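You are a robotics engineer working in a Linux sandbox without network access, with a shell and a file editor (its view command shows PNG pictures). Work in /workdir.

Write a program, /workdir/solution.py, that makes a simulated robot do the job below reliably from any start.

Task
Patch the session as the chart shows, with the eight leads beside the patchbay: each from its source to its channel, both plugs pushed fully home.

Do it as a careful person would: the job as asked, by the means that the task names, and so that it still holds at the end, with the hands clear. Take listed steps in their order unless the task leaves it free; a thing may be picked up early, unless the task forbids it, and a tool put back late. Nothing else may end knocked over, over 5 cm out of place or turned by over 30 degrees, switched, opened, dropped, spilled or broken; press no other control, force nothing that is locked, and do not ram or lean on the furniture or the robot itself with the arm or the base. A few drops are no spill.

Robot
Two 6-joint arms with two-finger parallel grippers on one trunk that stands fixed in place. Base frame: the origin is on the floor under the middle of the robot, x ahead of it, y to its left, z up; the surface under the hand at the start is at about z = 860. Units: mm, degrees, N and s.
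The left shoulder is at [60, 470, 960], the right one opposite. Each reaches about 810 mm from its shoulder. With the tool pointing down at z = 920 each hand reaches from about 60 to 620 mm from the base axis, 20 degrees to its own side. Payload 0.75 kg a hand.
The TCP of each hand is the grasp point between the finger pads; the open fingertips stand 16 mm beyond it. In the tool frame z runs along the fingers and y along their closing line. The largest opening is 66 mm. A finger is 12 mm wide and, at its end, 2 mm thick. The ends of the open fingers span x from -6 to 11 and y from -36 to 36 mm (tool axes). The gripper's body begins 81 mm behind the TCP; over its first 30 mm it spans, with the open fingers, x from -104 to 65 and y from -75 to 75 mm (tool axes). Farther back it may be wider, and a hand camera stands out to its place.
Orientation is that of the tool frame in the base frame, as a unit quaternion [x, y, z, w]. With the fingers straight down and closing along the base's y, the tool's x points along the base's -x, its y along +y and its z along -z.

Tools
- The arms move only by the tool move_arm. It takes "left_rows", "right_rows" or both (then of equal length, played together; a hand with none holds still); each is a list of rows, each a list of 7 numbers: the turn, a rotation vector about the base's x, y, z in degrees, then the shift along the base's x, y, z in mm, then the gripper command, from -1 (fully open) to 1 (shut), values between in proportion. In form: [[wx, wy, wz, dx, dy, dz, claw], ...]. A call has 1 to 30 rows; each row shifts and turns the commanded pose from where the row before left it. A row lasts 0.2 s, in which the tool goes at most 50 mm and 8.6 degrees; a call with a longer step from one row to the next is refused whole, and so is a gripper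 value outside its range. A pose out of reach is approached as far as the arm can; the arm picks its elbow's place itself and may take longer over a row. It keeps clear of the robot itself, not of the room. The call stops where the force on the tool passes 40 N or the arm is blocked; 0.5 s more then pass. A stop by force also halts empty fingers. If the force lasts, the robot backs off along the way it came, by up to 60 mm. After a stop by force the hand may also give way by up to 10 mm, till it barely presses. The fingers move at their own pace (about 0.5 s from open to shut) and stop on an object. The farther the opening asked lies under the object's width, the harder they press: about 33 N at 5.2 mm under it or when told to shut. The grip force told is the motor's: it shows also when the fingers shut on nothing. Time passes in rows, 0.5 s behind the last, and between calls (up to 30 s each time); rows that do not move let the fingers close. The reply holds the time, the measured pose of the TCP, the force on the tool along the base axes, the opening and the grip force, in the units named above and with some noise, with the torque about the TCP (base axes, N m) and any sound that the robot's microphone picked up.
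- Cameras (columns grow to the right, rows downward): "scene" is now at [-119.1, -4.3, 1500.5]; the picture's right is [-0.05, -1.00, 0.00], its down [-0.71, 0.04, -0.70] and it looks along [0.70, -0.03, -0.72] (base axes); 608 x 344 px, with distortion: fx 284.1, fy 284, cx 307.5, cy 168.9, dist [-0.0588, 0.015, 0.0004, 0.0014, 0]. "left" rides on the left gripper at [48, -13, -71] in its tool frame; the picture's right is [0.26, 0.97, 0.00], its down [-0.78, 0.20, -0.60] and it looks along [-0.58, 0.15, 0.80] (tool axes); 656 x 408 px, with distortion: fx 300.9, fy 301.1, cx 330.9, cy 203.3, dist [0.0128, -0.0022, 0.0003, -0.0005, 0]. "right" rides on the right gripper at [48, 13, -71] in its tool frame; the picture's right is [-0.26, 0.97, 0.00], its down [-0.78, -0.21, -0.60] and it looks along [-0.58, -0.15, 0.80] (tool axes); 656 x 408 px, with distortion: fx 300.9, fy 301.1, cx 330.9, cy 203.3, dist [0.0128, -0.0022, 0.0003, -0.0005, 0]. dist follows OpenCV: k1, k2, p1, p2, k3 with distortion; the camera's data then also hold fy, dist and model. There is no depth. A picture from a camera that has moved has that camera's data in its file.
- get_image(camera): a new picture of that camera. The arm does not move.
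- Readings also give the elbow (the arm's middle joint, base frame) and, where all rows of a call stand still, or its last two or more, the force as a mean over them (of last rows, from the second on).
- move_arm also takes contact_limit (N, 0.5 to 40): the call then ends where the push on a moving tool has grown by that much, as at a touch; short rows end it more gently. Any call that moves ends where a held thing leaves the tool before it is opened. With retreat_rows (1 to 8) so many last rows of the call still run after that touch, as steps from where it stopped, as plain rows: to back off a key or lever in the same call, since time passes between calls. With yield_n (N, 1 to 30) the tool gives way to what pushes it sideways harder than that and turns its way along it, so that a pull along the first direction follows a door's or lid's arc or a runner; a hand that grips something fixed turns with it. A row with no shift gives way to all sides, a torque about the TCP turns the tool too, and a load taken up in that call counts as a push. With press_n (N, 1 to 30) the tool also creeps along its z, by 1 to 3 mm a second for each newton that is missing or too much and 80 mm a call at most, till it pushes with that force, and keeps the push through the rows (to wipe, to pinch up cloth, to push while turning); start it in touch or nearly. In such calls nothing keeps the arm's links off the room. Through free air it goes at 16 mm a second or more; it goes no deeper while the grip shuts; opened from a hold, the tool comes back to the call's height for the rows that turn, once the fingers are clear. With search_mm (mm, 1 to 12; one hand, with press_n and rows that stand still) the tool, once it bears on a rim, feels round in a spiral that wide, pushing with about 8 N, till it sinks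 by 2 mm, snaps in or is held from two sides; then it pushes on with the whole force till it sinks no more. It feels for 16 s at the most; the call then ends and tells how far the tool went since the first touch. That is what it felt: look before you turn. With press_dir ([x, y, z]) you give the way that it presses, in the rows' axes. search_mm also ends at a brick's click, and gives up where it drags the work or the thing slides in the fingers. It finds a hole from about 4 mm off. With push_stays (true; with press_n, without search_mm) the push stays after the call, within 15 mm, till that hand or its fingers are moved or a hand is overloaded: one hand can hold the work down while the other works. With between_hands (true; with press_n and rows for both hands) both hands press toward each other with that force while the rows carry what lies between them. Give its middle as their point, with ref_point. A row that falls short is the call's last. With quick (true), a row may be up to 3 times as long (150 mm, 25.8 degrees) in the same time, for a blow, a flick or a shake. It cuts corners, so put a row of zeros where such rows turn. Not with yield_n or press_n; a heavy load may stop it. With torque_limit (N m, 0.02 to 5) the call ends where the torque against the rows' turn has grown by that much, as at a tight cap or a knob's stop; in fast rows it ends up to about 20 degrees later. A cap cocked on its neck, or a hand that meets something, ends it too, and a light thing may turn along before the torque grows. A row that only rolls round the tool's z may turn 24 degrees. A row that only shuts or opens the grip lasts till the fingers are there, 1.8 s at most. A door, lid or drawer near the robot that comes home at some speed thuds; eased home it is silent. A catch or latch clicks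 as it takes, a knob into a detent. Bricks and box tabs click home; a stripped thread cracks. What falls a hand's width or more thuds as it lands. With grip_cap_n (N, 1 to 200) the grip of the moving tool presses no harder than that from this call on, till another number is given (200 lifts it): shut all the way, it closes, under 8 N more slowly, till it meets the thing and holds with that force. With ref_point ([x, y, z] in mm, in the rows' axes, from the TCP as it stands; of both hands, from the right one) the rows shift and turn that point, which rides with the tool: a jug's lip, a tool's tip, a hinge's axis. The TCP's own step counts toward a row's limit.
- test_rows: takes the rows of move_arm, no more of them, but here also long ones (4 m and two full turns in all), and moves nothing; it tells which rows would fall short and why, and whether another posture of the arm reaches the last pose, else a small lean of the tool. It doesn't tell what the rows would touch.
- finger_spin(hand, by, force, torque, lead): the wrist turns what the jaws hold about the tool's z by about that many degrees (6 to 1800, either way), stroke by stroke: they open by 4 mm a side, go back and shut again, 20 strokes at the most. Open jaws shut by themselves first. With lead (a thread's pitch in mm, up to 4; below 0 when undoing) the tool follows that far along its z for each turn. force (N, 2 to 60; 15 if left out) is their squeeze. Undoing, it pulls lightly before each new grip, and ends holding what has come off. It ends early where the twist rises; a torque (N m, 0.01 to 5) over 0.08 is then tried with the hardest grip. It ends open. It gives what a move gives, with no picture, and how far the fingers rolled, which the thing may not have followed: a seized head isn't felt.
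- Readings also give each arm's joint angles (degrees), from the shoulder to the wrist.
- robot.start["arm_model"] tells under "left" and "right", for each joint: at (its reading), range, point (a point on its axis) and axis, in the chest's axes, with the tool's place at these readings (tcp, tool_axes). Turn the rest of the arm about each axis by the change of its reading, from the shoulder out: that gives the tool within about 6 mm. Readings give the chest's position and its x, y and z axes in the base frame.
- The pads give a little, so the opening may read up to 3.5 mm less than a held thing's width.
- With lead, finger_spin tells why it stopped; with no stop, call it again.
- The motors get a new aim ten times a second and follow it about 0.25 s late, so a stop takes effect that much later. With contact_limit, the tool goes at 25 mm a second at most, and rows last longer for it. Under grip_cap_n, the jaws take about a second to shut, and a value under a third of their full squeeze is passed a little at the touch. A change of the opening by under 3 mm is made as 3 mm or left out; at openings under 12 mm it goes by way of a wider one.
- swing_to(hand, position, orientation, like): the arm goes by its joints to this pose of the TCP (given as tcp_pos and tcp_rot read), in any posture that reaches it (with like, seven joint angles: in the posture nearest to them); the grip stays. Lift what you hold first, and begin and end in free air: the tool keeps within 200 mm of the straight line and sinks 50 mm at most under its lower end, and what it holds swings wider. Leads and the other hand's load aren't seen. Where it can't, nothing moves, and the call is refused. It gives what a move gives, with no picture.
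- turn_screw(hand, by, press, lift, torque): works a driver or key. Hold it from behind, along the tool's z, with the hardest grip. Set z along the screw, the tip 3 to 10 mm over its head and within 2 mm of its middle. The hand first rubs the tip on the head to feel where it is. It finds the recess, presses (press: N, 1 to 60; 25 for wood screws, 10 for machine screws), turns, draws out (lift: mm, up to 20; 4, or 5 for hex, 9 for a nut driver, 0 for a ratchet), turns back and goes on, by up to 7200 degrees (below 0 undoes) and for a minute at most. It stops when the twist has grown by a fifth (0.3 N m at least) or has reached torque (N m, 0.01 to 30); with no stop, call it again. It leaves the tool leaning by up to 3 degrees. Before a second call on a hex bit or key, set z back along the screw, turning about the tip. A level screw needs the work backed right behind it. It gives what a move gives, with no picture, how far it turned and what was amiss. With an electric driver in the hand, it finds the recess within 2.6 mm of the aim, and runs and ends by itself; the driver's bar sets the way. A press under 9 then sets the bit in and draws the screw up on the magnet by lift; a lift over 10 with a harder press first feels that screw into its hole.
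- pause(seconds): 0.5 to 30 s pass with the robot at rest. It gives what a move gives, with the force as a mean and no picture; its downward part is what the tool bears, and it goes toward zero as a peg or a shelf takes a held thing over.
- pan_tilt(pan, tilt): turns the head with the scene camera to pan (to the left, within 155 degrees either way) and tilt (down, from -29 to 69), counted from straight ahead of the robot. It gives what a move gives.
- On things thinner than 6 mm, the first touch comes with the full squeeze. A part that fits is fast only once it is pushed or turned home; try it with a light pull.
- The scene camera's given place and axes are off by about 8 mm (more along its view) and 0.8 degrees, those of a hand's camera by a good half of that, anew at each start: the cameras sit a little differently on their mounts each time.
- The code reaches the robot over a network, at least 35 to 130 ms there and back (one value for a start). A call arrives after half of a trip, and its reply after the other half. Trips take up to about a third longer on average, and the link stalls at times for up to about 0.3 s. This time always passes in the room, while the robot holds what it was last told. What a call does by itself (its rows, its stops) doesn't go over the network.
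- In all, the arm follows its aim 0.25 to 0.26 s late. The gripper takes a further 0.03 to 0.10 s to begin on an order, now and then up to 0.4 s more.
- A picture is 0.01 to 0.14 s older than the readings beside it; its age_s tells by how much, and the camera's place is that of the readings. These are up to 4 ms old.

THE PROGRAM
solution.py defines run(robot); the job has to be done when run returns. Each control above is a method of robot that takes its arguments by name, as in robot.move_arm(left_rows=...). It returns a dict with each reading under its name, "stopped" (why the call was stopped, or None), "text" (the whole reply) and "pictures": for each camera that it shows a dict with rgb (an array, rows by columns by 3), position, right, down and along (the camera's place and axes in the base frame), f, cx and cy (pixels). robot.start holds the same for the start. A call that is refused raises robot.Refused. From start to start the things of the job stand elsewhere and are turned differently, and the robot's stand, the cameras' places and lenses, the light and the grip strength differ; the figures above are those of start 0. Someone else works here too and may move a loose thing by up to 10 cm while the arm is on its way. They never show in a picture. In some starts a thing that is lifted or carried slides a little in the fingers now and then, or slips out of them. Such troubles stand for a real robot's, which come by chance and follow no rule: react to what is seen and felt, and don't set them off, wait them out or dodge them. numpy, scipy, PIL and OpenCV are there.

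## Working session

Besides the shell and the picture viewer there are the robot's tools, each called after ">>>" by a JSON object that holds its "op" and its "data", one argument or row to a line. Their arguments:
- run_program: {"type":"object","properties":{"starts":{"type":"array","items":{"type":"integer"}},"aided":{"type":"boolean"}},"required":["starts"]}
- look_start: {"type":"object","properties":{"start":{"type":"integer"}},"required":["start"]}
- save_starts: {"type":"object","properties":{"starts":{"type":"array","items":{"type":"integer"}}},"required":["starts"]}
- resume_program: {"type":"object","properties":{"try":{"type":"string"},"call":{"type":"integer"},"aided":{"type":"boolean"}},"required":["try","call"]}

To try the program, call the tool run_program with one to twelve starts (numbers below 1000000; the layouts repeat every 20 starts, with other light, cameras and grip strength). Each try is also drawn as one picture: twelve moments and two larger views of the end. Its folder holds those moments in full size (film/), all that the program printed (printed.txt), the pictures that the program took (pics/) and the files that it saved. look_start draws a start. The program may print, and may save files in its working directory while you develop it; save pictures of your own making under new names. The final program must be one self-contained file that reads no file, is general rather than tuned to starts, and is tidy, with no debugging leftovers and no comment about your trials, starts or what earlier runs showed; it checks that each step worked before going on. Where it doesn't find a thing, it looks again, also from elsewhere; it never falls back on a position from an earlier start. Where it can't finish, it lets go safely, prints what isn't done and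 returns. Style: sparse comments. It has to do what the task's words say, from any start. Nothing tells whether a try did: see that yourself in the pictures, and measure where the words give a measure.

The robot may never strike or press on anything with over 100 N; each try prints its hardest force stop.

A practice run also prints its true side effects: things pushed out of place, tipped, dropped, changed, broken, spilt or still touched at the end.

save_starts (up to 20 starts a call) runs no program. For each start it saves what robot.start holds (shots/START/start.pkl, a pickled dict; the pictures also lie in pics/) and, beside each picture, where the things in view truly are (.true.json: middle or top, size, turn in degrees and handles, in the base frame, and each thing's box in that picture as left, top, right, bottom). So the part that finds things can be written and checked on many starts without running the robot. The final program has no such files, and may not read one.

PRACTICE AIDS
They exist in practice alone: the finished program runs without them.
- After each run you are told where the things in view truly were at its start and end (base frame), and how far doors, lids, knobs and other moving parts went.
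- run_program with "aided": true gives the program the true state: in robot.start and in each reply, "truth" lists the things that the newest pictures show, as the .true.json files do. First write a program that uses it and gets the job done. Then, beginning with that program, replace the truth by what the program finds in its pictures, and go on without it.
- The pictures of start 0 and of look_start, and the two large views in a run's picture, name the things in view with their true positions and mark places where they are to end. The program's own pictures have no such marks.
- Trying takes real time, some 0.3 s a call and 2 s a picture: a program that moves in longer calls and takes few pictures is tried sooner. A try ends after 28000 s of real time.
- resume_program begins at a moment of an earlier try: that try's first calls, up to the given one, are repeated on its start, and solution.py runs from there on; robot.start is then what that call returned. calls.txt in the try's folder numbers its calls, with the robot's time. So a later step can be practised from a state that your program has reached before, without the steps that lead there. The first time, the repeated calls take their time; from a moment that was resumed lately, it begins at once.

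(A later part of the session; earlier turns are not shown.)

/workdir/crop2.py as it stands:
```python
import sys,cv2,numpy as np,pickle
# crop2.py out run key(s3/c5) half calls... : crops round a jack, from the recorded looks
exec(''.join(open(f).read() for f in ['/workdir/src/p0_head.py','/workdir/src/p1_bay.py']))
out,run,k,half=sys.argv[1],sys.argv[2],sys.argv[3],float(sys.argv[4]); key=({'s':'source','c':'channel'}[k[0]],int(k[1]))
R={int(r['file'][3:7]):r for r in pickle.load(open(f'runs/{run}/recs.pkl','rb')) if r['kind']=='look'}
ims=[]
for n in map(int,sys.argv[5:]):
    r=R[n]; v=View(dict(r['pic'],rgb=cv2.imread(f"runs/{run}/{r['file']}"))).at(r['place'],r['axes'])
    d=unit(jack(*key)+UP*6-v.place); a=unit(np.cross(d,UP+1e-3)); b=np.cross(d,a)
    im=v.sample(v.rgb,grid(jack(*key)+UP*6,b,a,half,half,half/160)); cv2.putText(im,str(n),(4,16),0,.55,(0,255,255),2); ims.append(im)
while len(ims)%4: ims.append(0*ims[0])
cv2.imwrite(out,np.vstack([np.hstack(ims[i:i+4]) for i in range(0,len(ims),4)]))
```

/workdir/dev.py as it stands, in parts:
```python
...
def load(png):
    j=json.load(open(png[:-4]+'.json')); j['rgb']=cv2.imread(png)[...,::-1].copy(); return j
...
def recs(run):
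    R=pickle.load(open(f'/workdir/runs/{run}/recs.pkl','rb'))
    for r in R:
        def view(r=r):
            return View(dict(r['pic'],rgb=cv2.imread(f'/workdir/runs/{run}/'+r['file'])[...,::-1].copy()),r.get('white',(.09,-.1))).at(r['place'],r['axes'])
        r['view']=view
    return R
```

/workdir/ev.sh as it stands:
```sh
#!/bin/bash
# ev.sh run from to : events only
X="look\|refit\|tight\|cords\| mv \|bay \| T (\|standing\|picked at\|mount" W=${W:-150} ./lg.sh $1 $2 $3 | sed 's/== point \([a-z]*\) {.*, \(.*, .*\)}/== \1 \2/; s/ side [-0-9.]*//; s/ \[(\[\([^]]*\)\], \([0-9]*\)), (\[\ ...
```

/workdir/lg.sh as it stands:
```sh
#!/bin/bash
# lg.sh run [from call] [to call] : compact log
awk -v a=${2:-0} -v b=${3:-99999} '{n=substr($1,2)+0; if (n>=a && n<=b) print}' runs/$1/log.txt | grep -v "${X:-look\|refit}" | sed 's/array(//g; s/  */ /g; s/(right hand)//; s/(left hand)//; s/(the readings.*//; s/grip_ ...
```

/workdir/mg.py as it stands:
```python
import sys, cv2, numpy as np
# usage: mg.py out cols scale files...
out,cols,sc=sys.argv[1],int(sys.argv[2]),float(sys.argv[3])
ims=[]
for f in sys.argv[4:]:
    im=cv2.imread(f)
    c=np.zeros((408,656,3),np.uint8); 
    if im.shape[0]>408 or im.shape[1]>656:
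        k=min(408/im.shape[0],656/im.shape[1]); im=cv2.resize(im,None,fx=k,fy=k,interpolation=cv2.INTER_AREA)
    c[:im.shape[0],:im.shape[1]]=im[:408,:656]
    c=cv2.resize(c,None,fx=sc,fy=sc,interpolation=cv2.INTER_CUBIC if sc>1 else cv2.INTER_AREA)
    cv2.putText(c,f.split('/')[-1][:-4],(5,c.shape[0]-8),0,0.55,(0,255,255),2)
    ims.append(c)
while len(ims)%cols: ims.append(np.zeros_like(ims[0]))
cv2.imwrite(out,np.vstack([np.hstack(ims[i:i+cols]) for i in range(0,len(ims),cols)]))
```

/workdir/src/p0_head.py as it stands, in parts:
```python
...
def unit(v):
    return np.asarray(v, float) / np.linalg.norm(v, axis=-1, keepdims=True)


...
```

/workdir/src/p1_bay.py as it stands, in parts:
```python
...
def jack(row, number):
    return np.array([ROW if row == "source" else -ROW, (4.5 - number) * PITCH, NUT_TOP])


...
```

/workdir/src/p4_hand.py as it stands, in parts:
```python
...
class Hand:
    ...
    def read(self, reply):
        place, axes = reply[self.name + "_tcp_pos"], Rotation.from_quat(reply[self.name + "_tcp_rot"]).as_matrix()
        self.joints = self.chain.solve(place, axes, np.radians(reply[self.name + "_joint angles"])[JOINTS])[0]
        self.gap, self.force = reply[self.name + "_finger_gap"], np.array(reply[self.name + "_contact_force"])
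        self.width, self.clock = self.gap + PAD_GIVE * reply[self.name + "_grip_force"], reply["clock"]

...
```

View /workdir/v/a.png

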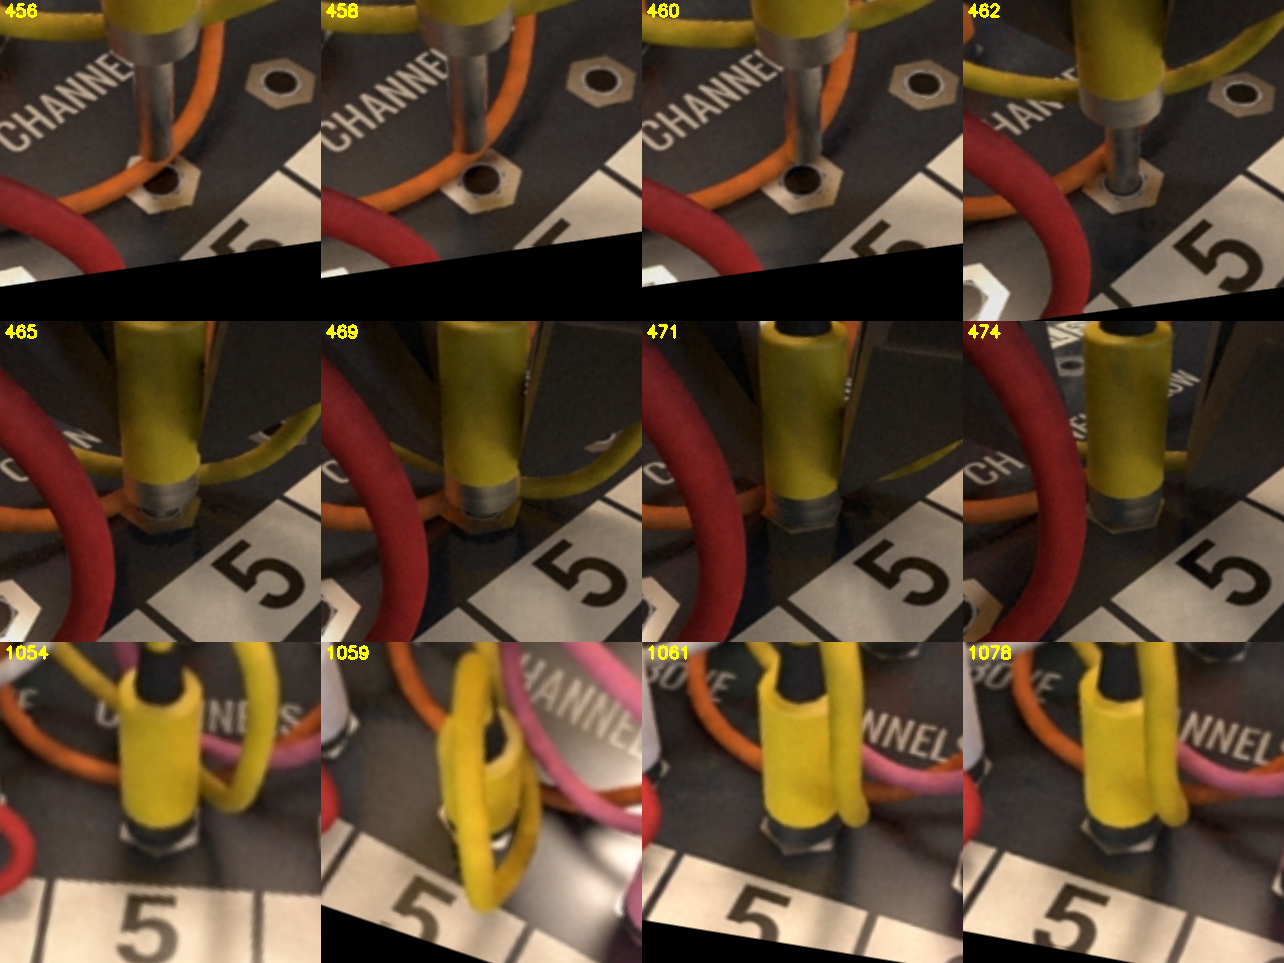

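```bash
cd /workdir && cat > t63.py <<'E'
import sys,pickle,glob,numpy as np
exec(''.join(open(f).read() for f in ['/workdir/src/p0_head.py','/workdir/src/p1_bay.py']))
np.set_printoptions(precision=1,suppress=True,linewidth=200)
for run in sorted(glob.glob('runs/023_*')):
    R=pickle.load(open(run+'/recs.pkl','rb')); C={c[0]:c for c in pickle.load(open(run+'/calls.pkl','rb'))}
    D={}
    for r in R:
        if r['kind']!='standing': continue
        n=int(r['file'][3:7]); m,a,q=r['plug']; key=r['key']; h='left' if r['file'][8]=='l' else 'right'
        k=n
        while h+'_finger_gap' not in C[k][3]: k-=1
        if C[k][3][h+'_finger_gap']<20 or q<0.28: continue
        ray=unit(m-r['place']); off=m-jack(*key); s=-(off[:2]@ray[:2])/(ray[:2]@ray[:2]); z=off[2]+s*ray[2]
        if off[2]<30: D.setdefault(key[0][0]+str(key[1]),[]).append(f"{z-19.7:.1f}({off[2]-19.5:.1f})")
    print(run)
    for k in sorted(D): print('  ',k,' '.join(D[k][-7:]))
E
python3 t63.py
```

```text
runs/023_start100
   c1 -0.4(-0.1) -0.2(-0.7) -0.2(-0.7) -0.2(-0.6)
   c2 0.0(0.1) 0.5(1.2) 0.1(0.2) 0.1(0.1) 0.5(1.0)
   c3 -0.3(-0.1) -0.1(-0.6) -0.3(-0.8) -0.1(-0.7)
   c4 3.0(2.9) -0.1(-0.8) -0.3(-0.6) -0.0(-0.0) -0.2(-0.3)
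   c5 0.4(0.3) 7.2(7.7) 7.3(8.3) 0.7(1.5) 1.4(2.4) 0.6(1.1) 1.3(2.2)
   c6 -0.4(-0.5) -0.3(-0.3) -0.2(-0.4) -0.5(-0.8)
   c7 0.5(0.0) 0.1(0.1) -0.3(-0.6) 0.2(0.1) 0.2(0.3)
   c8 0.0(0.1) -0.2(-0.2) 0.1(0.1) -0.4(-0.5)
   s1 0.4(0.3) 1.0(1.2) 1.0(1.1) 1.0(1.0)
   s2 0.2(0.3) 0.1(0.0) -0.0(0.1) -0.2(-0.4)
   s3 -0.3(-0.5)
   s4 -1.1(-1.5)
   s5 1.2(1.1) 2.2(2.6) 2.2(2.7) 1.8(1.9) 2.2(2.4)
   s7 -0.1(0.7)
   s8 -0.8(-0.6) 0.1(0.0) 1.1(1.9)
runs/023_start107
   c1 -0.2(-0.7) 0.0(-0.1)
   c2 -0.0(-0.1) -0.3(-0.6)
   c3 -0.3(-0.1) 0.7(1.3)
   c4 0.3(0.5) 0.8(1.5)
   c5 10.8(10.1) 0.7(0.6) 0.5(1.3)
   c6 -0.2(-0.3) -0.2(-0.4)
   c7 1.3(1.3) 1.9(2.3)
   c8 0.7(0.4) -0.2(-0.4)
   s1 -0.3(-0.6) 0.3(0.4)
   s2 10.5(10.0) 0.0(-0.3)
   s3 -0.2(-0.6) 0.6(0.7) 0.9(1.6)
   s4 -0.1(-0.4) 0.6(0.9)
   s5 0.7(0.5)
   s6 -0.2(-0.4)
   s7 -0.4(-0.9)
   s8 -0.4(-0.8)
runs/023_start111
   c1 -0.5(-0.5) -0.2(-0.3) -0.4(-0.6)
   c2 0.1(-0.7) 0.4(0.9) -0.2(-0.6) -0.2(-0.2) -0.5(-1.0)
   c3 -0.3(-0.2) -0.5(-0.8) -0.2(-1.0) -0.4(-0.9)
   c4 0.2(0.2) -0.1(-0.4) -0.1(-0.3) -0.3(-0.5)
   c5 1.6(1.5) 1.9(2.7) 1.3(1.2) 2.0(2.8) 1.4(1.8) 2.0(2.8)
   c6 -0.1(0.1) -0.1(0.1) -0.3(-0.6) -0.0(-0.1)
   c7 0.4(-0.1) 0.0(0.3) 0.1(0.5) 0.1(0.4)
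   c8 -0.4(-0.5) -0.2(-0.8) -0.4(-1.0) -0.3(-0.8)
   s1 -0.1(-0.3) -0.2(-0.3) 0.2(0.4) 0.1(0.1)
   s2 -0.1(-0.1)
   s3 -0.1(-0.1) -0.1(-0.3) 1.2(2.0) 0.1(-0.1) -0.2(-0.8)
   s5 -0.3(-0.8)
   s6 -0.0(-0.2) -0.4(-0.6) -0.3(-0.3) -0.3(-0.4)
   s7 0.2(0.6) 0.6(0.5)
   s8 -0.5(-0.4) 0.1(0.2) -0.3(-0.6) -0.1(-0.1) -0.5(-0.5) 0.1(0.3) -0.4(-0.6)
runs/023_start112
   c1 0.7(0.9) -0.4(-0.7) -0.4(-0.6) -0.3(-0.3)
   c2 -0.1(-0.1) 0.7(1.6) 0.6(1.2) 0.8(1.5)
   c3 -0.2(-0.3) -0.2(-0.5) -0.6(-0.9) -0.4(-1.0)
   c4 -0.1(0.2)
   c5 -0.1(-0.2) -0.6(-0.7) -0.6(-0.7) -0.6(-0.8)
   c6 0.1(0.3) 1.0(1.6) 1.2(2.1) 1.2(2.1)
   c7 0.4(1.2) -0.1(0.0) 0.0(0.5) -0.2(-0.2) -0.4(-0.3) -0.1(0.0) -0.1(0.2)
   c8 0.5(0.5) -0.8(-1.5) -0.8(-1.4) -0.9(-1.3)
   s1 1.5(2.3) -0.1(-0.3) 1.6(2.5) 1.4(2.3) -0.0(0.0) 1.4(1.9) 1.2(1.9)
   s2 0.0(0.4)
   s3 0.1(-0.2) 2.5(3.7) 2.5(3.7) 2.3(3.4)
   s4 -0.2(-0.7)
   s5 -0.4(-0.1) 0.6(0.9)
   s6 -0.1(-0.0) -0.4(-0.3) -0.6(-0.7) 0.0(-0.1) -0.5(-0.7) -0.2(-0.2) -0.6(-0.6)
   s7 0.1(-0.1) 0.1(0.2) 0.2(0.5) -0.3(-0.4)
   s8 0.0(-0.2) 0.4(0.5) 0.1(0.1)
```

```bash
cd /workdir && for r in 100 107 111 112; do echo "-- $r"; grep -h "under\|raking\|tips at\|TROUBLE\|stopped\|force\|pop" runs/023_start$r/log.txt | sed 's/\[[-0-9 ]*\]$//' | cut -c1-130; done
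```

```text
-- 100
[627 726] TROUBLE the plug can't be seen in the fingers
[785 914] mv r 5  [323.4  64.3 942.6] F [-0.8 -1.1  1.2] gap 11.8 32.8 stopped in row 5 (right hand): the force on the tool passed
[795 927]    under 135 0.57 
[795 927] raking 0.41 135 150.0 bearing 150.0 tilt 7.97
[816 947]    tips at 6.96
[934 1083] TROUBLE a cord is caught
-- 107
[418 464] mv r 6  [ 274.1 -160.3  979.7] F [-2.4 -1.7  0.2] gap 6.0 32.9 stopped in row 4 (right hand): the force on the tool pass
[422 468] mv r 6  [ 273.7 -160.2  977.4] F [-3.3 -1.7 -0.1] gap 6.3 33.0 stopped in row 4 (right hand): the force on the tool pass
[426 472] mv r 6  [ 274.  -160.3  977.2] F [-2.  -1.1  2.6] gap 6.3 32.9 stopped in row 4 (right hand): the force on the tool pass
[584 642] TROUBLE the fingers have caught a cord with the plug
[892 974] mv r 5  [ 270.1 -117.4  941.5] F [-1.4 -1.3 -1. ] gap 11.7 33.1 stopped in row 3 (right hand): the force on the tool pas
-- 111
[709 772] TROUBLE a cord is caught
-- 112
[276 320]    under 30 0.57 
[276 320] raking 0.23 30 30.0 bearing -150.0 tilt 7.97
[300 344]    tips at 2.82
[322 369] TROUBLE the plug doesn't go home
[327 375]    under 75 0.59 
[327 375] raking 0.29 75 90.0 bearing -90.0 tilt 7.97
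[346 392]    tips at 3.5
[368 419] TROUBLE the plug doesn't go home
[373 426]    under 45 0.57 
[373 426] raking 0.32 45 30.0 bearing -150.0 tilt 7.97
[394 446]    tips at 1.27
```

```bash
cd /workdir && grep -h -A8 "standing orange ('source', 5)" runs/023_start100/log.txt | head -12 | cut -c1-140; echo;  grep -h -B3 -A8 "standing orange ('channel', 7)" runs/023_start107/log.txt | head -13 | cut -c1-140; echo; grep -h -B3 -A8 "standing red ('source', 1)" runs/023_start100/log.txt | head -13 | cut -c1-140; grep -h "standing orange ('source', 5)\|standing red ('source', 1)" runs/023_start100/log.txt | cut -c1-100;  grep -h "standing orange ('channel', 7)" runs/023_start107/log.txt | cut -c1-100
```

```text
[325 383]    standing orange ('source', 5) [ 0.8 -0.9 -0.4] [-1.1  1.3] q 0.39 None
[325 383]    pushed [ 1.2 -0.5 -0.7] 16 12 True 0 [0. 0.]
[326 384] mv l 1  [384.6  31.9 939.9] F [  7.6 -10.1  19. ] gap 11.8 32.9   
[327 385] mv l 2  [384.2  31.7 940.1] F [ 1.9 -2.6 -7.7] gap 11.8 33.3   
[328 386] mv l 1  [384.7  31.9 940.4] F [ 2.6 -1.1 -4.4] gap 23.9 0.2   
[329 386]    look l [ 29.1 -17.7  32.5] marks (5, 12) reach 6.0 moved [0.1 0.1 0.2]
[329 386]    standing orange ('source', 5) [ 0.4 -0.5  0.3] [-0.   0.2] q 0.42 None
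[330 388] mv l 6  [ 349.9   62.5 1059. ] F [ 1.6 -1.3 -5.4] gap 23.9 0.0   
[330 388] == point orange {'c1': 'bl0', 's2': 'bl0', 's1': 're0', 'c3': 're0', 's5': 'or0'}
[331 391] mv l 8  [ 352.5  224.2 1022.6] F [ 0.7 -2.   3.3] gap 66.0 0.1   
[332 391]    look l [ 11.3 178.3 112.1] marks (16, 29) reach 10.0 moved [-0.  -0.8 -1.2]
[332 391]    plugs orange [(array([ 21., 197., -20.]), 102, -34, 0.58)]

[281 316]    look r [ -19.9 -119.   144.5] marks (28, 18) reach 10.0 moved [ 1.2  0.9 -0.6]
[282 318] mv r 3  [ 257.4 -258.4 1004.2] F [4.9 3.4 2.2] gap 27.9 0.0   
[283 318]    look r [ -45.6 -113.7   90.4] marks (23, 24) reach 8.0 moved [0.  0.1 0.5]
[283 318]    standing orange ('channel', 7) [ 1.2 -0.4 11.9] [-2.1  1.6] q 0.3 None
[284 319] mv r 3  [ 268.9 -244.4  987.7] F [0.9 0.2 2.8] gap 27.9 0.1   
[285 320] mv r 1  [ 274.7 -238.6  980.5] F [-6.8 -3.4 -2.1] gap 27.9 0.1   
[286 321] mv r 1  [ 275.2 -238.2  980.7] F [-2.8 -1.9 -0.2] gap 6.3 33.0   
[286 321] closed at [-0.1  0.4  1.9] gap 6.3
[286 321]    tight [4. 2. 1. 1. 2. 2. 2.]
[287 323] mv r 6  [ 274.  -237.1  968.3] F [ 0.3 -2.5 11.5] gap 6.3 33.1  snap 
[288 323]    look r [-28.3 -93.2  55. ] marks (18, 28) reach 7.0 moved [0.2 0.2 0.1]
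[288 323]    standing orange ('channel', 7) [ 0.1 -0.1  0.6] [-0.1  0.5] q 0.34 None
[288 323]    pushed [0.8 0.8 1.1] 16 12 True 0 [0. 0.]

[218 263]    tight [4. 4. 3. 2. 3. 2. 4.]
[219 265] mv l 6  [374.  182.1 937.5] F [ 9.  -9.1  7. ] gap 11.8 33.9  snap 
[220 265]    look l [ 29.3 133.4  29.3] marks (4, 12) reach 16.0 moved [ 0.1 -0.2 -0.1]
[220 265]    standing red ('source', 1) [-0.2  0.1  0.1] [ 1.  -0.7] q 0.32 None
[220 265]    pushed [ 1.  -0.4 -1.3] 16 7 True 0 [0. 0.]
[221 266] mv l 1  [374.  182.2 937.4] F [ 5. -3. 10.] gap 11.8 33.6   
[222 267] mv l 1  [373.9 181.9 937.5] F [ 5.6 -5.  -8. ] gap 11.8 33.1   
[223 268] mv l 1  [374.4 180.8 941.4] F [ 4.8 -4.5 -2.1] gap 23.6 0.1   
[224 268]    look l [ 29.7 132.4  33.2] marks (5, 12) reach 5.0 moved [ 0.2  0.1 -0.2]
[224 268]    standing red ('source', 1) [ 0.6 -0.1 -0.5] [ 0.3 -0.2] q 0.44 None
[225 270] mv l 5  [ 331.5  198.7 1056.3] F [ 1.  -1.2 -4.7] gap 23.9 0.1   
[225 270] == point red {'c1': 'bl0', 's2': 'bl0', 's1': 're0'}
[226 272] mv l 8  [ 345.6  258.8 1016.9] F [-7.7  5.8 -4.3] gap 66.0 0.1   
[220 265]    standing red ('source', 1) [-0.2  0.1  0.1] [ 1.  -0.7] q 0.32 None
[224 268]    standing red ('source', 1) [ 0.6 -0.1 -0.5] [ 0.3 -0.2] q 0.44 None
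[325 383]    standing orange ('source', 5) [ 0.8 -0.9 -0.4] [-1.1  1.3] q 0.39 None
[329 386]    standing orange ('source', 5) [ 0.4 -0.5  0.3] [-0.   0.2] q 0.42 None
[1256 1500]    standing red ('source', 1) [-0.  -0.5  0.4] [0.8 0.1] q 0.36 None
[1258 1503]    standing orange ('source', 5) [ 0.3 -0.3  0.7] [0.1 0.5] q 0.28 None
[1258 1503]    standing red ('source', 1) [ 0.4  0.  -0.2] [-1.1  0.2] q 0.22 None
[1262 1510]    standing orange ('source', 5) [-0.2 -0.   1.8] [ 1.2 -0.6] q 0.31 None
[1264 1514]    standing orange ('source', 5) [ 0.2 -1.5 32.9] [-0.   1.2] q 0.0 None
[1285 1538]    standing red ('source', 1) [ 0.2 -0.3  0.3] [ 0.1 -0.1] q 0.35 None
[1287 1541]    standing orange ('source', 5) [-0.4 -0.1  1.9] [1.7 0.3] q 0.28 None
[1287 1541]    standing red ('source', 1) [ 0.2 -0.2  0.5] [-0.5  1.4] q 0.21 None
[1291 1548]    standing orange ('source', 5) [0.1 0.1 1.1] [0.3 0.6] q 0.34 None
[1293 1552]    standing orange ('source', 5) [-1.   1.3 18. ] [ 1.1 -1.1] q 0.0 None
[1302 1563]    standing red ('source', 1) [ 0.4 -0.3  0.2] [-0.3 -0.1] q 0.35 None
[1304 1566]    standing orange ('source', 5) [-0.2 -0.1  1.3] [0.9 0.3] q 0.26 None
[1304 1566]    standing red ('source', 1) [ 0.3 -0.1 -0.2] [-1.2  1.3] q 0.22 None
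[1308 1573]    standing orange ('source', 5) [ 0.  -0.   1.6] [ 0.5 -0.7] q 0.38 None
[1310 1577]    standing orange ('source', 5) [-0.8  0.7  9.5] [ 1.4 -0.8] q 0.0 None
[283 318]    standing orange ('channel', 7) [ 1.2 -0.4 11.9] [-2.1  1.6] q 0.3 None
[288 323]    standing orange ('channel', 7) [ 0.1 -0.1  0.6] [-0.1  0.5] q 0.34 None
[292 326]    standing orange ('channel', 7) [0.2 0.1 0.5] [-0.7  0.5] q 0.33 None
[1117 1219]    standing orange ('channel', 7) [-0.4 -0.3  1.5] [ 1.  -0.2] q 0.43 None
```

```bash
cd /workdir && cat > t64.py <<'E'
import re,glob,collections
out=collections.defaultdict(list)
for run in sorted(glob.glob('runs/01[6-9]_*')+glob.glob('runs/02[02]_*')):
    last=None; H=collections.defaultdict(list)
    for l in open(run+'/log.txt'):
        m=re.search(r"standing (\w+) \('(\w)\w+', (\d)\).* q ([\d.]+) \(\[([^\]]*)\], (\d+)",l)
        if m: last=(m[2]+m[3],float(m[5].split(',')[2]),m[1])
        elif 'standing' in l: last=None
        m=re.search(r'pushed \[(.*)\] (\d+) (-?\d+) (\w+)',l)
        if m and last: H[last[0]+last[2][:2]].append(f"{m[3]}:{last[1]-916:g}{'*' if m[4]=='True' else ''}")
        if m and last and m[4]=='True': out[last[1]].append(int(m[3]))
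    for k,v in H.items():
        if any('*' in s and not s.endswith(':0*') for s in v) or any(s.endswith((':1',':2',':0')) for s in v): print(run[5:],k,' '.join(v)[-110:])
for z in sorted(out): print(z,sorted(out[z]))
E
python3 t64.py
```

```text
018_start43 s5or 13:5 27:3 20:3 22:2 34:0*
018_start46 s1re 12:2 23:0*
018_start46 c5ye 15:3 27:2 17:3 21:2 30:2 22:3 28:2 16:3 34:2 18:3 28:2 43:0*
018_start46 c1bl 2:0
018_start55 s1re 11:2 22:0*
019_start75 s5or 10:1 25:0 32:0 43:0
020_start24 c1bl 7:2*
020_start24 s5or 9:1*
020_start24 s3ye 14:3 23:2 31:2 20:3 22:0*
020_start24 c5ye 43:3 21:6 26:3 33:3 43:3 23:7 25:3 43:3 43:2 22:5 27:3 28:2 43:3 43:2 24:5 26:3 35:3 43:2 24:5 25:3 35:3 43:0*
020_start24 s7pu 18:0 25:0*
020_start24 c2gr 21:12 23:2 35:0*
020_start36 c5ye 15:3 24:2 35:2 43:4* 17:3 25:1* 25:3 28:2 34:2 22:2 24:2 43:4
020_start38 c3re 9:1*
020_start38 c2gr 19:2 27:0*
020_start39 c7or 14:2 30:0*
020_start39 c4wh 17:3 32:3 20:0 28:0 28:0 38:0
022_start24 c5ye 17:10 21:3 32:2 20:4 26:3 31:3 18:0*
916.0 [7, 9, 9, 9, 10, 10, 10, 10, 11, 11, 11, 11, 12, 12, 12, 12, 12, 12, 12, 12, 12, 12, 13, 13, 13, 13, 14, 14, 14, 14, 14, 14, 14, 14, 14, 15, 15, 15, 15, 16, 16, 16, 16, 17, 17, 17, 17, 17, 18, 18, 18, 18, 19, 19, 20, 20, 20, 20, 21, 21, 21, 21, 22, 22, 22, 22, 22, 22, 22, 22, 23, 23, 23, 23, 23, 25, 25, 27, 28, 30, 34, 35, 43, 43]
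917.0 [9, 9, 25]
918.0 [7]
920.0 [43]
```

View /workdir/runs/023_start100/film.png

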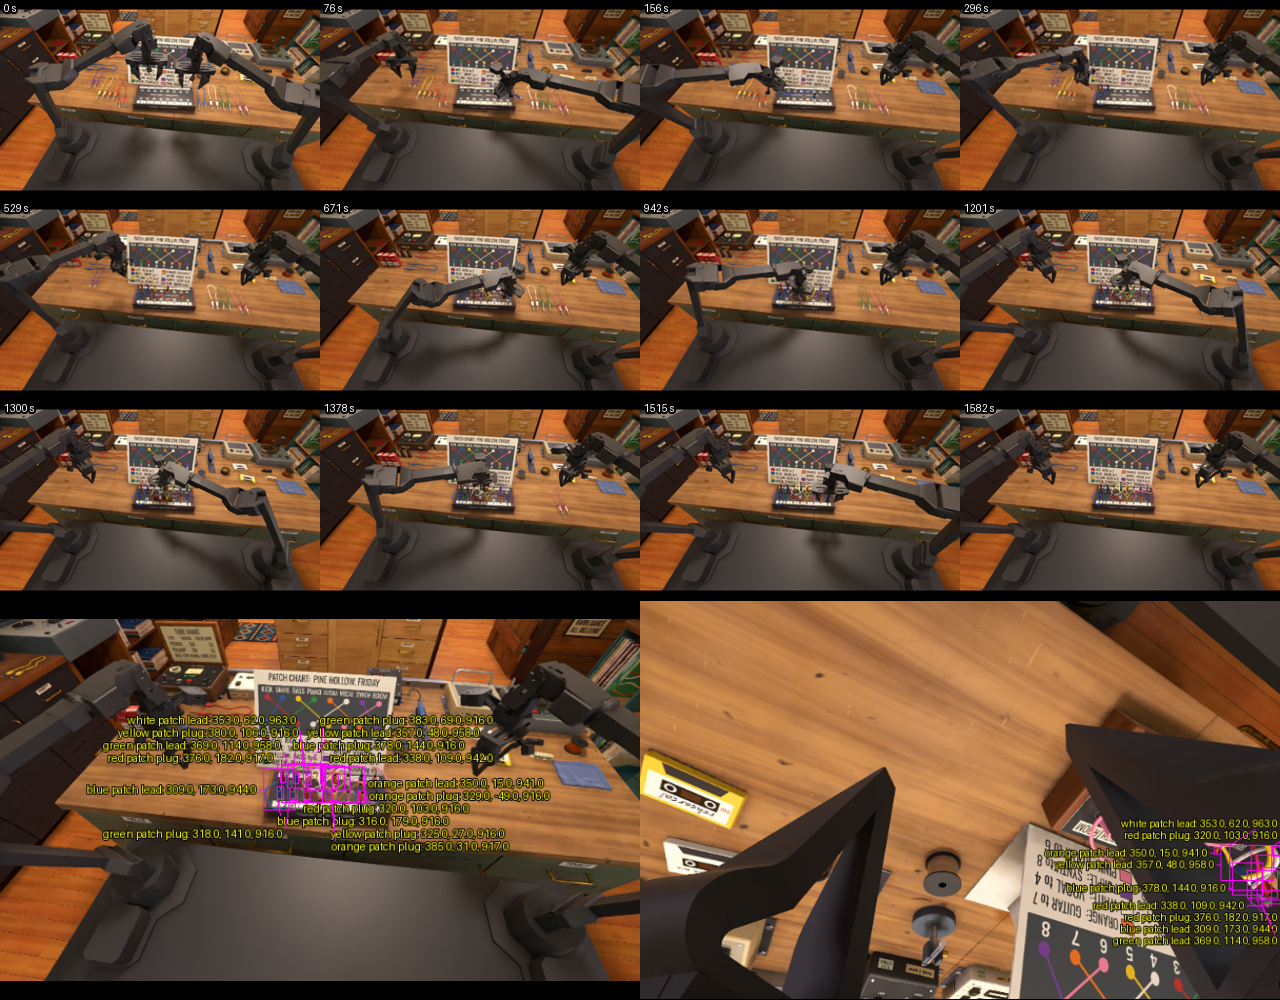

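```bash
cd /workdir && ls runs/023_start112/im | awk '$0>"0255" && $0<"0415"' | paste -sd' '; X="look\|refit\|tight\|risen" W=120 ./lg.sh 023_start112 250 322 | cut -c1-120 | grep -v "mv . 1 .*gap 11"
```

```text
0257_r.png 0259_r.png 0264_r.png 0266_r.png 0268_r.png 0271_r.png 0274_r.png 0276_r.png 0278_r.png 0281_r.png 0300_r.png 0302_r.png 0307_r.png 0309_r.png 0314_r.png 0316_r.png 0318_r.png 0321_r.png 0323_s.png 0325_r.png 0327_r.png 0329_r.png 0334_r.png 0346_r.png 0348_r.png 0353_r.png 0355_r.png 0360_r.png 0362_r.png 0364_r.png 0367_r.png 0369_s.png 0371_r.png 0373_r.png 0375_r.png 0378_r.png 0394_r.png 0396_r.png 0401_r.png 0403_r.png 0408_r.png 0410_r.png 0413_r.png
[250 292] standing orange (S, 5) [-1.3 -0.4 -0.9] [5. 0.9] q 0.19 None
[250 292] pushed [-0.7 1.2 1.4] 16 15 True 0 [0. 0.]
[251 293] mv r 1 [322.6 -42.1 966.2] F [ 3.9 7.1 20.3] gap 6.2 32.5 
[252 294] mv r 1 [322.4 -42.2 966.3] F [-0.8 1.2 -0.2] gap 6.2 31.4 
[253 295] mv r 1 [321.2 -42.7 965.9] F [-0.1 0.7 -1.6] gap 24.2 0.1 
[254 295] standing orange (S, 5) [ 0.2 -0.1 -0.9] [-0.2 -1.2] q 0.45 None
[255 297] mv r 4 [ 329.4 -75.9 1060. ] F [-0.5 0.4 -5.1] gap 24.2 0.1 
[255 297] == point orange {s1: re0, c3: re0, c7: or12, s5: or0}
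[256 298] mv r 6 [ 270.3 -148. 1050.4] F [5.4 7.5 2.3] gap 66.0 0.0 
[258 300] mv r 3 [ 245.7 -140. 997.9] F [4.5 7.1 1.7] gap 28.1 0.0 
[259 300] standing orange (C, 7) [-0.1 0.2 12.8] [ 0.2 -0.2] q 0.48 None
[260 302] mv r 3 [ 255.1 -123.4 988.4] F [ 1.4 -2.4 2.7] gap 28.1 0.0 
[261 303] mv r 1 [ 257.5 -116.7 980.7] F [-3.6 -7.6 -0.8] gap 28.1 0.1 
[262 304] mv r 1 [ 257.7 -116.1 980.6] F [-2.8 -7.5 0.9] gap 6.2 31.4 
[262 304] closed at [-0.2 0.7 3.8] gap 6.2
[263 306] mv r 6 [ 259. -115.4 978.2] F [-4.6 -9. 25. ] gap 6.2 31.9 
[264 306] standing orange (C, 7) [-0.4 -0.1 11.8] [0.4 0.4] q 0.47 None
[264 306] pushed [ 0.4 1.2 14.3] 16 25 False 12.86 [0. 0.]
[265 308] mv r 6 [ 258. -115.7 969.9] F [ -5.4 -12.2 24.3] gap 6.2 32.6 
[266 308] standing orange (C, 7) [-0.3 0.9 2.4] [-0.4 -0.9] q 0.45 None
[266 308] pushed [-0.5 1. 6. ] 23 24 False 3.49 [0. 0.]
[267 310] mv r 5 [ 258.6 -115.6 966.5] F [ -5.7 -11.3 33.7] gap 6.2 31.9 
[268 310] standing orange (C, 7) [-0.8 -0.7 4.1] [1. 0.9] q 0.45 None
[268 310] pushed [0.1 1.2 2.7] 30 34 False 5.2 [0. 0.]
[269 311] mv r 2 [ 258.4 -115.5 966.7] F [-2.2 -8.1 -0.8] gap 6.2 32.1 
[270 313] mv r 1 [ 258.3 -115.7 967. ] F [-0.4 -1.1 -0.2] gap 24.2 0.1 
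[271 313] standing orange (C, 7) [-0.4 0.1 2.6] [ 0.7 -0.5] q 0.44 None
[272 315] mv r 5 [ 237.4 -144.5 1061.8] F [-0.5 0.4 -5.1] gap 24.2 0.1 
[272 315] == point orange {s1: re0, c3: re0, c7: or4, s5: or0}
[273 317] mv r 7 [ 229.8 -129.1 1019.5] F [-2.6 -9.5 -3.4] gap 66.0 0.0 
[275 320] mv r 13 [ 262. -143.9 1025.1] F [0.5 1.1 3.8] gap 66.0 0.1 
[276 320] under 30 0.57 [2 5 6 5 2 1 1 1 1 1 0 1 1 1 1 1 1 1 0 0 0 0 1 1]
[276 320] raking 0.23 30 30.0 bearing -150.0 tilt 7.97
[277 324] mv r 11 [ 245.1 -124. 1003.6] F [0.6 0.4 2.7] gap 27.8 0.0 
[279 325] mv r 4 [ 256.3 -117. 958.9] F [-7. -8.3 0.8] gap 27.8 0.2 
[280 326] mv r 2 [ 261.6 -110.9 945.9] F [-6.6 -7.7 3.3] gap 27.8 0.0 
[282 328] mv r 1 [ 263.5 -111.6 945.3] F [-0.1 0.1 7.2] gap 12.5 32.0 
[283 328] mv r 1 [ 263.5 -111.6 945.3] F [-2.5 -3.2 4.5] gap 12.5 32.3 
[284 329] mv r 1 [ 263.5 -111.6 945.3] F [-3.1 -5.5 0.4] gap 12.5 32.2 
[285 330] mv r 1 [ 263.5 -111.7 945.3] F [-5.3 -7.6 -1.8] gap 12.5 32.3 
[286 331] mv r 1 [ 263.5 -111.7 945.3] F [-6.9 -8.9 -4.6] gap 12.5 32.1 
[287 332] mv r 1 [ 263.5 -111.8 945.4] F [-5. -7.6 -4.9] gap 12.2 32.8 
[288 333] mv r 1 [ 263.5 -111.8 945.4] F [-5.1 -6.7 -5.4] gap 12.2 32.3 
[289 334] mv r 1 [ 263.5 -112. 945.5] F [-5.1 -7.1 -9.5] gap 12.2 31.9 
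[290 334] mv r 1 [ 263.4 -112. 945.8] F [ -6.4 -7.9 -11.3] gap 12.2 32.2 
[291 335] mv r 1 [ 263.4 -112.2 945.9] F [ -6.8 -8. -11.6] gap 12.2 31.9 
[292 336] mv r 1 [ 263.4 -112.2 946. ] F [ -6.4 -9.9 -13.5] gap 12.2 32.0 
[293 337] mv r 1 [ 263.4 -112.3 946.1] F [ -6.6 -10.4 -16.4] gap 12.2 31.9 
[294 338] mv r 1 [ 263.4 -112.4 946.2] F [ -6.6 -9.7 -18.1] gap 12.2 32.1 
[295 339] mv r 1 [ 263.3 -112.4 946.3] F [ -7.1 -10.3 -18.9] gap 12.2 32.2 
[296 339] mv r 1 [ 263.1 -112.5 946.7] F [ -6.4 -9.2 -20.6] gap 12.2 32.2 
[297 340] mv r 1 [ 263.8 -112. 946.7] F [-1.2 -3.3 5.7] gap 12.2 32.2 
[298 342] mv r 1 [ 263.6 -112.5 946.8] F [-0.1 -2.7 -0.2] gap 17.3 0.3 
[299 344] mv r 8 [ 257.8 -116.2 929.9] F [4.6 4.2 9.7] gap 16.8 0.0 
[300 344] tips at 2.82
[301 347] mv r 6 [ 267.6 -107.8 930.1] F [ -9.9 -11.8 5.8] gap 16.8 0.0 
[303 348] mv r 3 [ 272.1 -108.1 948. ] F [-0.7 0.2 -6.3] gap 16.8 0.0 
[304 349] mv r 1 [ 272.6 -107.8 949.1] F [ 0.6 0.1 -4.9] gap 23.8 0.0 
[305 351] mv r 5 [ 285.4 -98.8 1059.9] F [ -6.9 -10.7 -4.9] gap 23.8 0.1 
[306 352] mv r 6 [ 268.2 -148. 1050.4] F [5.5 7.9 3.2] gap 66.0 0.0 
[308 354] mv r 3 [ 245. -140.2 999.5] F [6.7 6.2 1.1] gap 28.1 0.0 
[309 354] standing orange (C, 7) [-0.1 0.3 4.4] [-0.4 -0.5] q 0.47 None
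[310 356] mv r 3 [ 255.2 -122.8 979.8] F [ 0.8 -1. 3.3] gap 28.1 0.0 
[311 357] mv r 1 [ 258. -116.8 972.8] F [-2.7 -8.4 -1. ] gap 28.1 0.5 
[312 358] mv r 1 [ 258.7 -116.3 973.2] F [-3. -6.8 -0.4] gap 7.0 32.2 
[312 358] closed at [0.8 0.6 4.7] gap 7.0
[313 360] mv r 6 [ 258.6 -114.7 970.6] F [ -5.8 -11.5 21.1] gap 6.5 31.9 
[314 360] standing orange (C, 7) [-0.6 0.2 3.7] [ 0.4 -0.5] q 0.46 None
[314 360] pushed [0.2 2.2 6.4] 16 21 False 4.75 [0. 0.]
[315 362] mv r 5 [ 259.4 -114.5 969.4] F [ -4.8 -11.9 27.9] gap 6.5 32.1 
[316 362] standing orange (C, 7) [-0.3 -0. 3.6] [ 0.2 -0.4] q 0.45 None
[316 362] pushed [0.7 2.3 5.5] 23 28 False 4.71 [0. 0.]
[317 364] mv r 5 [ 259.1 -114.5 968.3] F [-3.8 -9.9 35.1] gap 6.5 32.3 
[318 364] standing orange (C, 7) [-0.3 0.3 2.7] [ 0.3 -0.8] q 0.44 None
[318 364] pushed [0.6 2.4 4.3] 28 35 False 3.81 [0. 0.]
[319 365] mv r 2 [ 258.9 -114.4 968.4] F [-4. -9.5 -0.4] gap 6.5 31.5 
[320 367] mv r 1 [ 259.1 -114.7 968.5] F [-0.1 -1.3 -0.4] gap 24.5 0.1 
[321 367] standing orange (C, 7) [-0.1 -0.2 2.2] [-0.1 0.3] q 0.47 None
[322 369] mv r 5 [ 239.7 -143.5 1061.3] F [ 1.2 0.1 -5.6] gap 24.5 0.0 
[322 369] TROUBLE the plug doesnt go home
```

```bash
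cd /workdir && python3 crop2.py v/a.png 023_start112 c7 32 274 276 281 300 307 325 327 346 353 371 373 394 401 403 413 && python3 mg.py v/b.png 3 0.66 runs/023_start112/im/{0300,0346,0394,0302,0348,0396}_r.png
```

```text
(no output)
```

View /workdir/v/a.png

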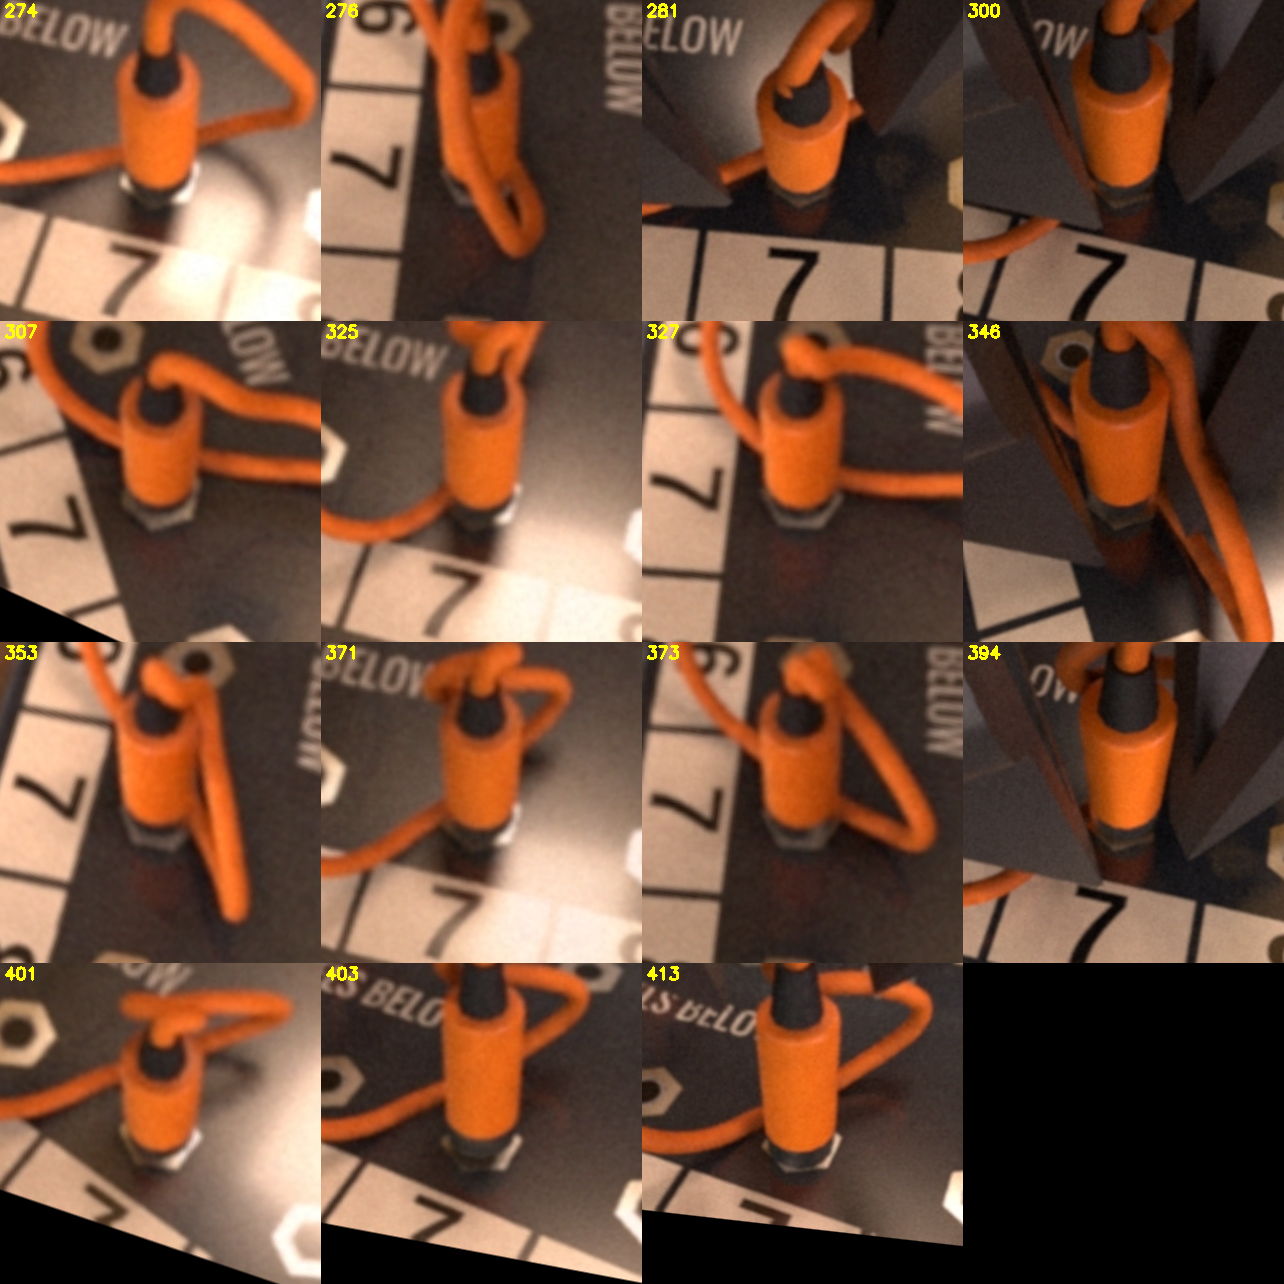

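View /workdir/v/b.png

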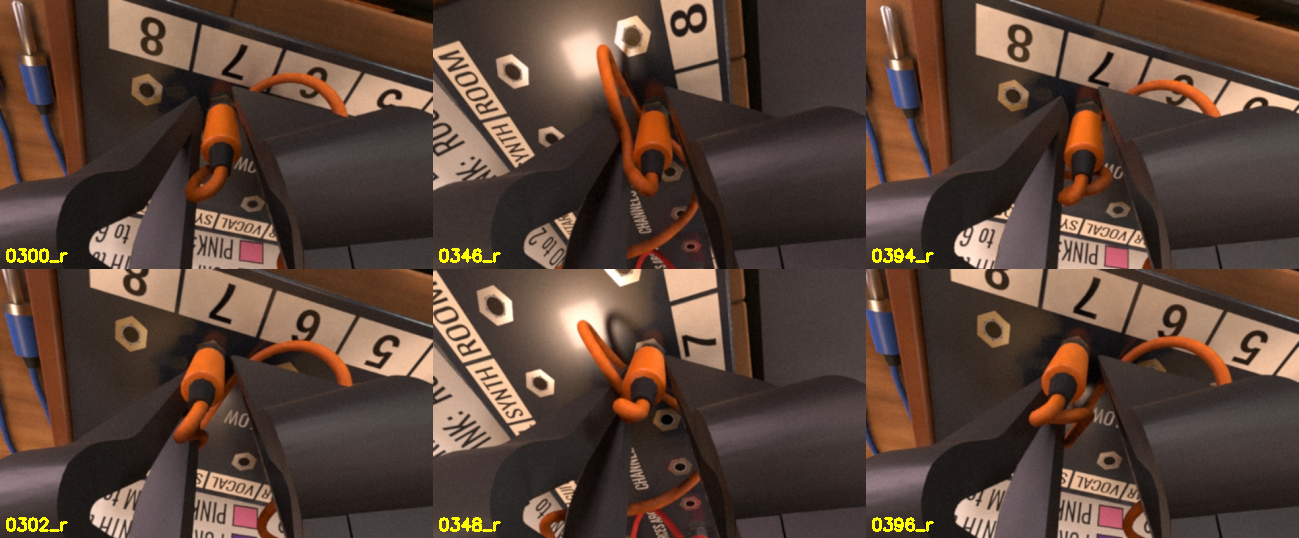

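```bash
cd /workdir && W=135 ./ev.sh 023_start100 895 1172 | cut -c1-135 | grep -v "pushed\|grasp\|now wound" | head -90
```

```text
[907 1054] held [ 3.9 -0.1 9.8] angle 37.87 q 0.35 tip [28.5 13.8 21.1] []
[921 1067] == point green {c1: bl0, s2: bl0, s1: re0, c3: re0, s5: or0, c7: or0, s3: ye0, c5: ye0, c8: pu0, s7: pu0, s6: wh0, c4: wh0, 
[932 1081] wound 73.92 -29.51 -104.38 swing 30.0
[933 1082] tug [-0.1 0.7 -9.2]
[934 1083] TROUBLE a cord is caught
[937 1086] tug [ 0.8 -2.3 -3.9]
[938 1087] tug [ 0. -3.9 -5. ]
[939 1088] tug [ -0.1 -11.7 -13.5]
[943 1092] == point green {c1: bl0, s2: bl0, s1: re0, c3: re0, s5: or0, c7: or0, s3: ye0, c5: ye0, c8: pu0, s7: pu0, s6: wh0, c4: wh0, 
[964 1148] plugs pink [([ -35., -449., -43.]), -176, 0, 0.5), ([ -33., -485., -43.]), -176, 0, 0.43)]
[1002 1209] == green s6: wh0, c4: wh0
[1002 1209] route [((S, 8), (C, 2)), ((S, 4), (S, 4))]
[1014 1222] held [ 7.5 -0.1 11.2] angle 28.95 q 0.52 tip [ 29.5 -136.4 23. ] []
[1024 1231] == point green {c1: bl0, s2: bl0, s1: re0, c3: re0, s5: or0, c7: or0, s3: ye0, c5: ye0, c8: pu0, s7: pu0, s6: wh0, c4: wh0,
[1026 1234] plugs green [([ 25., -201., -37.]), -10, -12, 0.51)]
[1028 1239] plugs green [([ 25., -201., -35.]), -9, -14, 0.59)]
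[1034 1245] held [ 7.1 -0.2 7.7] angle 72.14 q 0.61 tip [ 69. -218.4 19.9] []
[1034 1245] == point green {c1: bl0, s2: bl0, s1: re0, c3: re0, s5: or0, c7: or0, s3: ye0, c5: ye0, c8: pu0, s7: pu0, s6: wh0, c4: wh0,
[1034 1245] route [((S, 8), (C, 2)), ((S, 4), (S, 4))]
[1034 1245] pivot 2.54 1 0 [ -30.6 -168.4 -23.5] 20.0
[1049 1266] held [ 6.9 -0.3 7.1] angle 27.15 q 0.61 tip [ -30.7 -184.1 22.8] []
[1049 1266] route [((S, 8), (C, 2)), ((S, 4), (S, 4))]
[1049 1266] wound 139.22 -119.98 -143.49 swing -30.0
[1064 1281] held [ 7. -0.2 7.1] angle 27.21 q 0.54 tip [28.4 20.1 25. ] []
[1065 1282] tug [ 0.4 -0.9 -4.7]
[1089 1307] == point green {c1: bl0, s2: bl0, s1: re0, c3: re0, s5: or0, c7: or0, s3: ye0, c5: ye0, c8: pu0, s7: pu0, s6: wh0, c4: wh0,
[1104 1331] wound 133.69 -26.75 -144.12 swing 30.0
[1116 1341] held [ 4. 0.2 10.1] angle 26.2 q 0.51 tip [-26.3 96.6 22.5] []
[1132 1358] == point green {c1: bl0, s2: bl0, s1: re0, c3: re0, s5: or0, c7: or0, s3: ye0, c5: ye0, c8: pu0, s7: pu0, s6: wh0, c4: wh0,
[1139 1365] closed at [ 0.6 -0.3 3.5] gap 6.2
[1147 1374] == point green {c1: bl0, s2: bl0, s1: re0, c3: re0, s5: or0, c7: or0, s3: ye0, c5: ye0, c8: pu0, s7: pu0, s6: wh0, c4: wh0,
[1155 1382] closed at [0.4 1.8 3.7] gap 8.1
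[1163 1390] == point green {c1: bl0, s2: bl0, s1: re0, c3: re0, s5: or0, c7: or0, s3: ye0, c5: ye0, c8: pu0, s7: pu0, s6: wh0, c4: wh0,
[1167 1395] plugs pink [([ -38., -483., -43.]), -176, 0, 0.61), ([ -41., -447., -43.]), -177, 0, 0.55)]
[1172 1401] held [ 5.6 -0.2 11.1] angle 81.04 q 0.59 tip [ -84.1 -488.5 28.6] []
[1172 1401] == point pink {c1: bl0, s2: bl0, s1: re0, c3: re0, s5: or0, c7: or0, s3: ye0, c5: ye0, c8: pu0, s7: pu0, s6: wh0, c4: wh0, 
[1172 1401] route [((S, 8), (S, 8)), ((C, 6), (C, 6))]
[1172 1401] pivot 2.56 1 0 [ 24.9 -168.4 -33.5] 20.0
```

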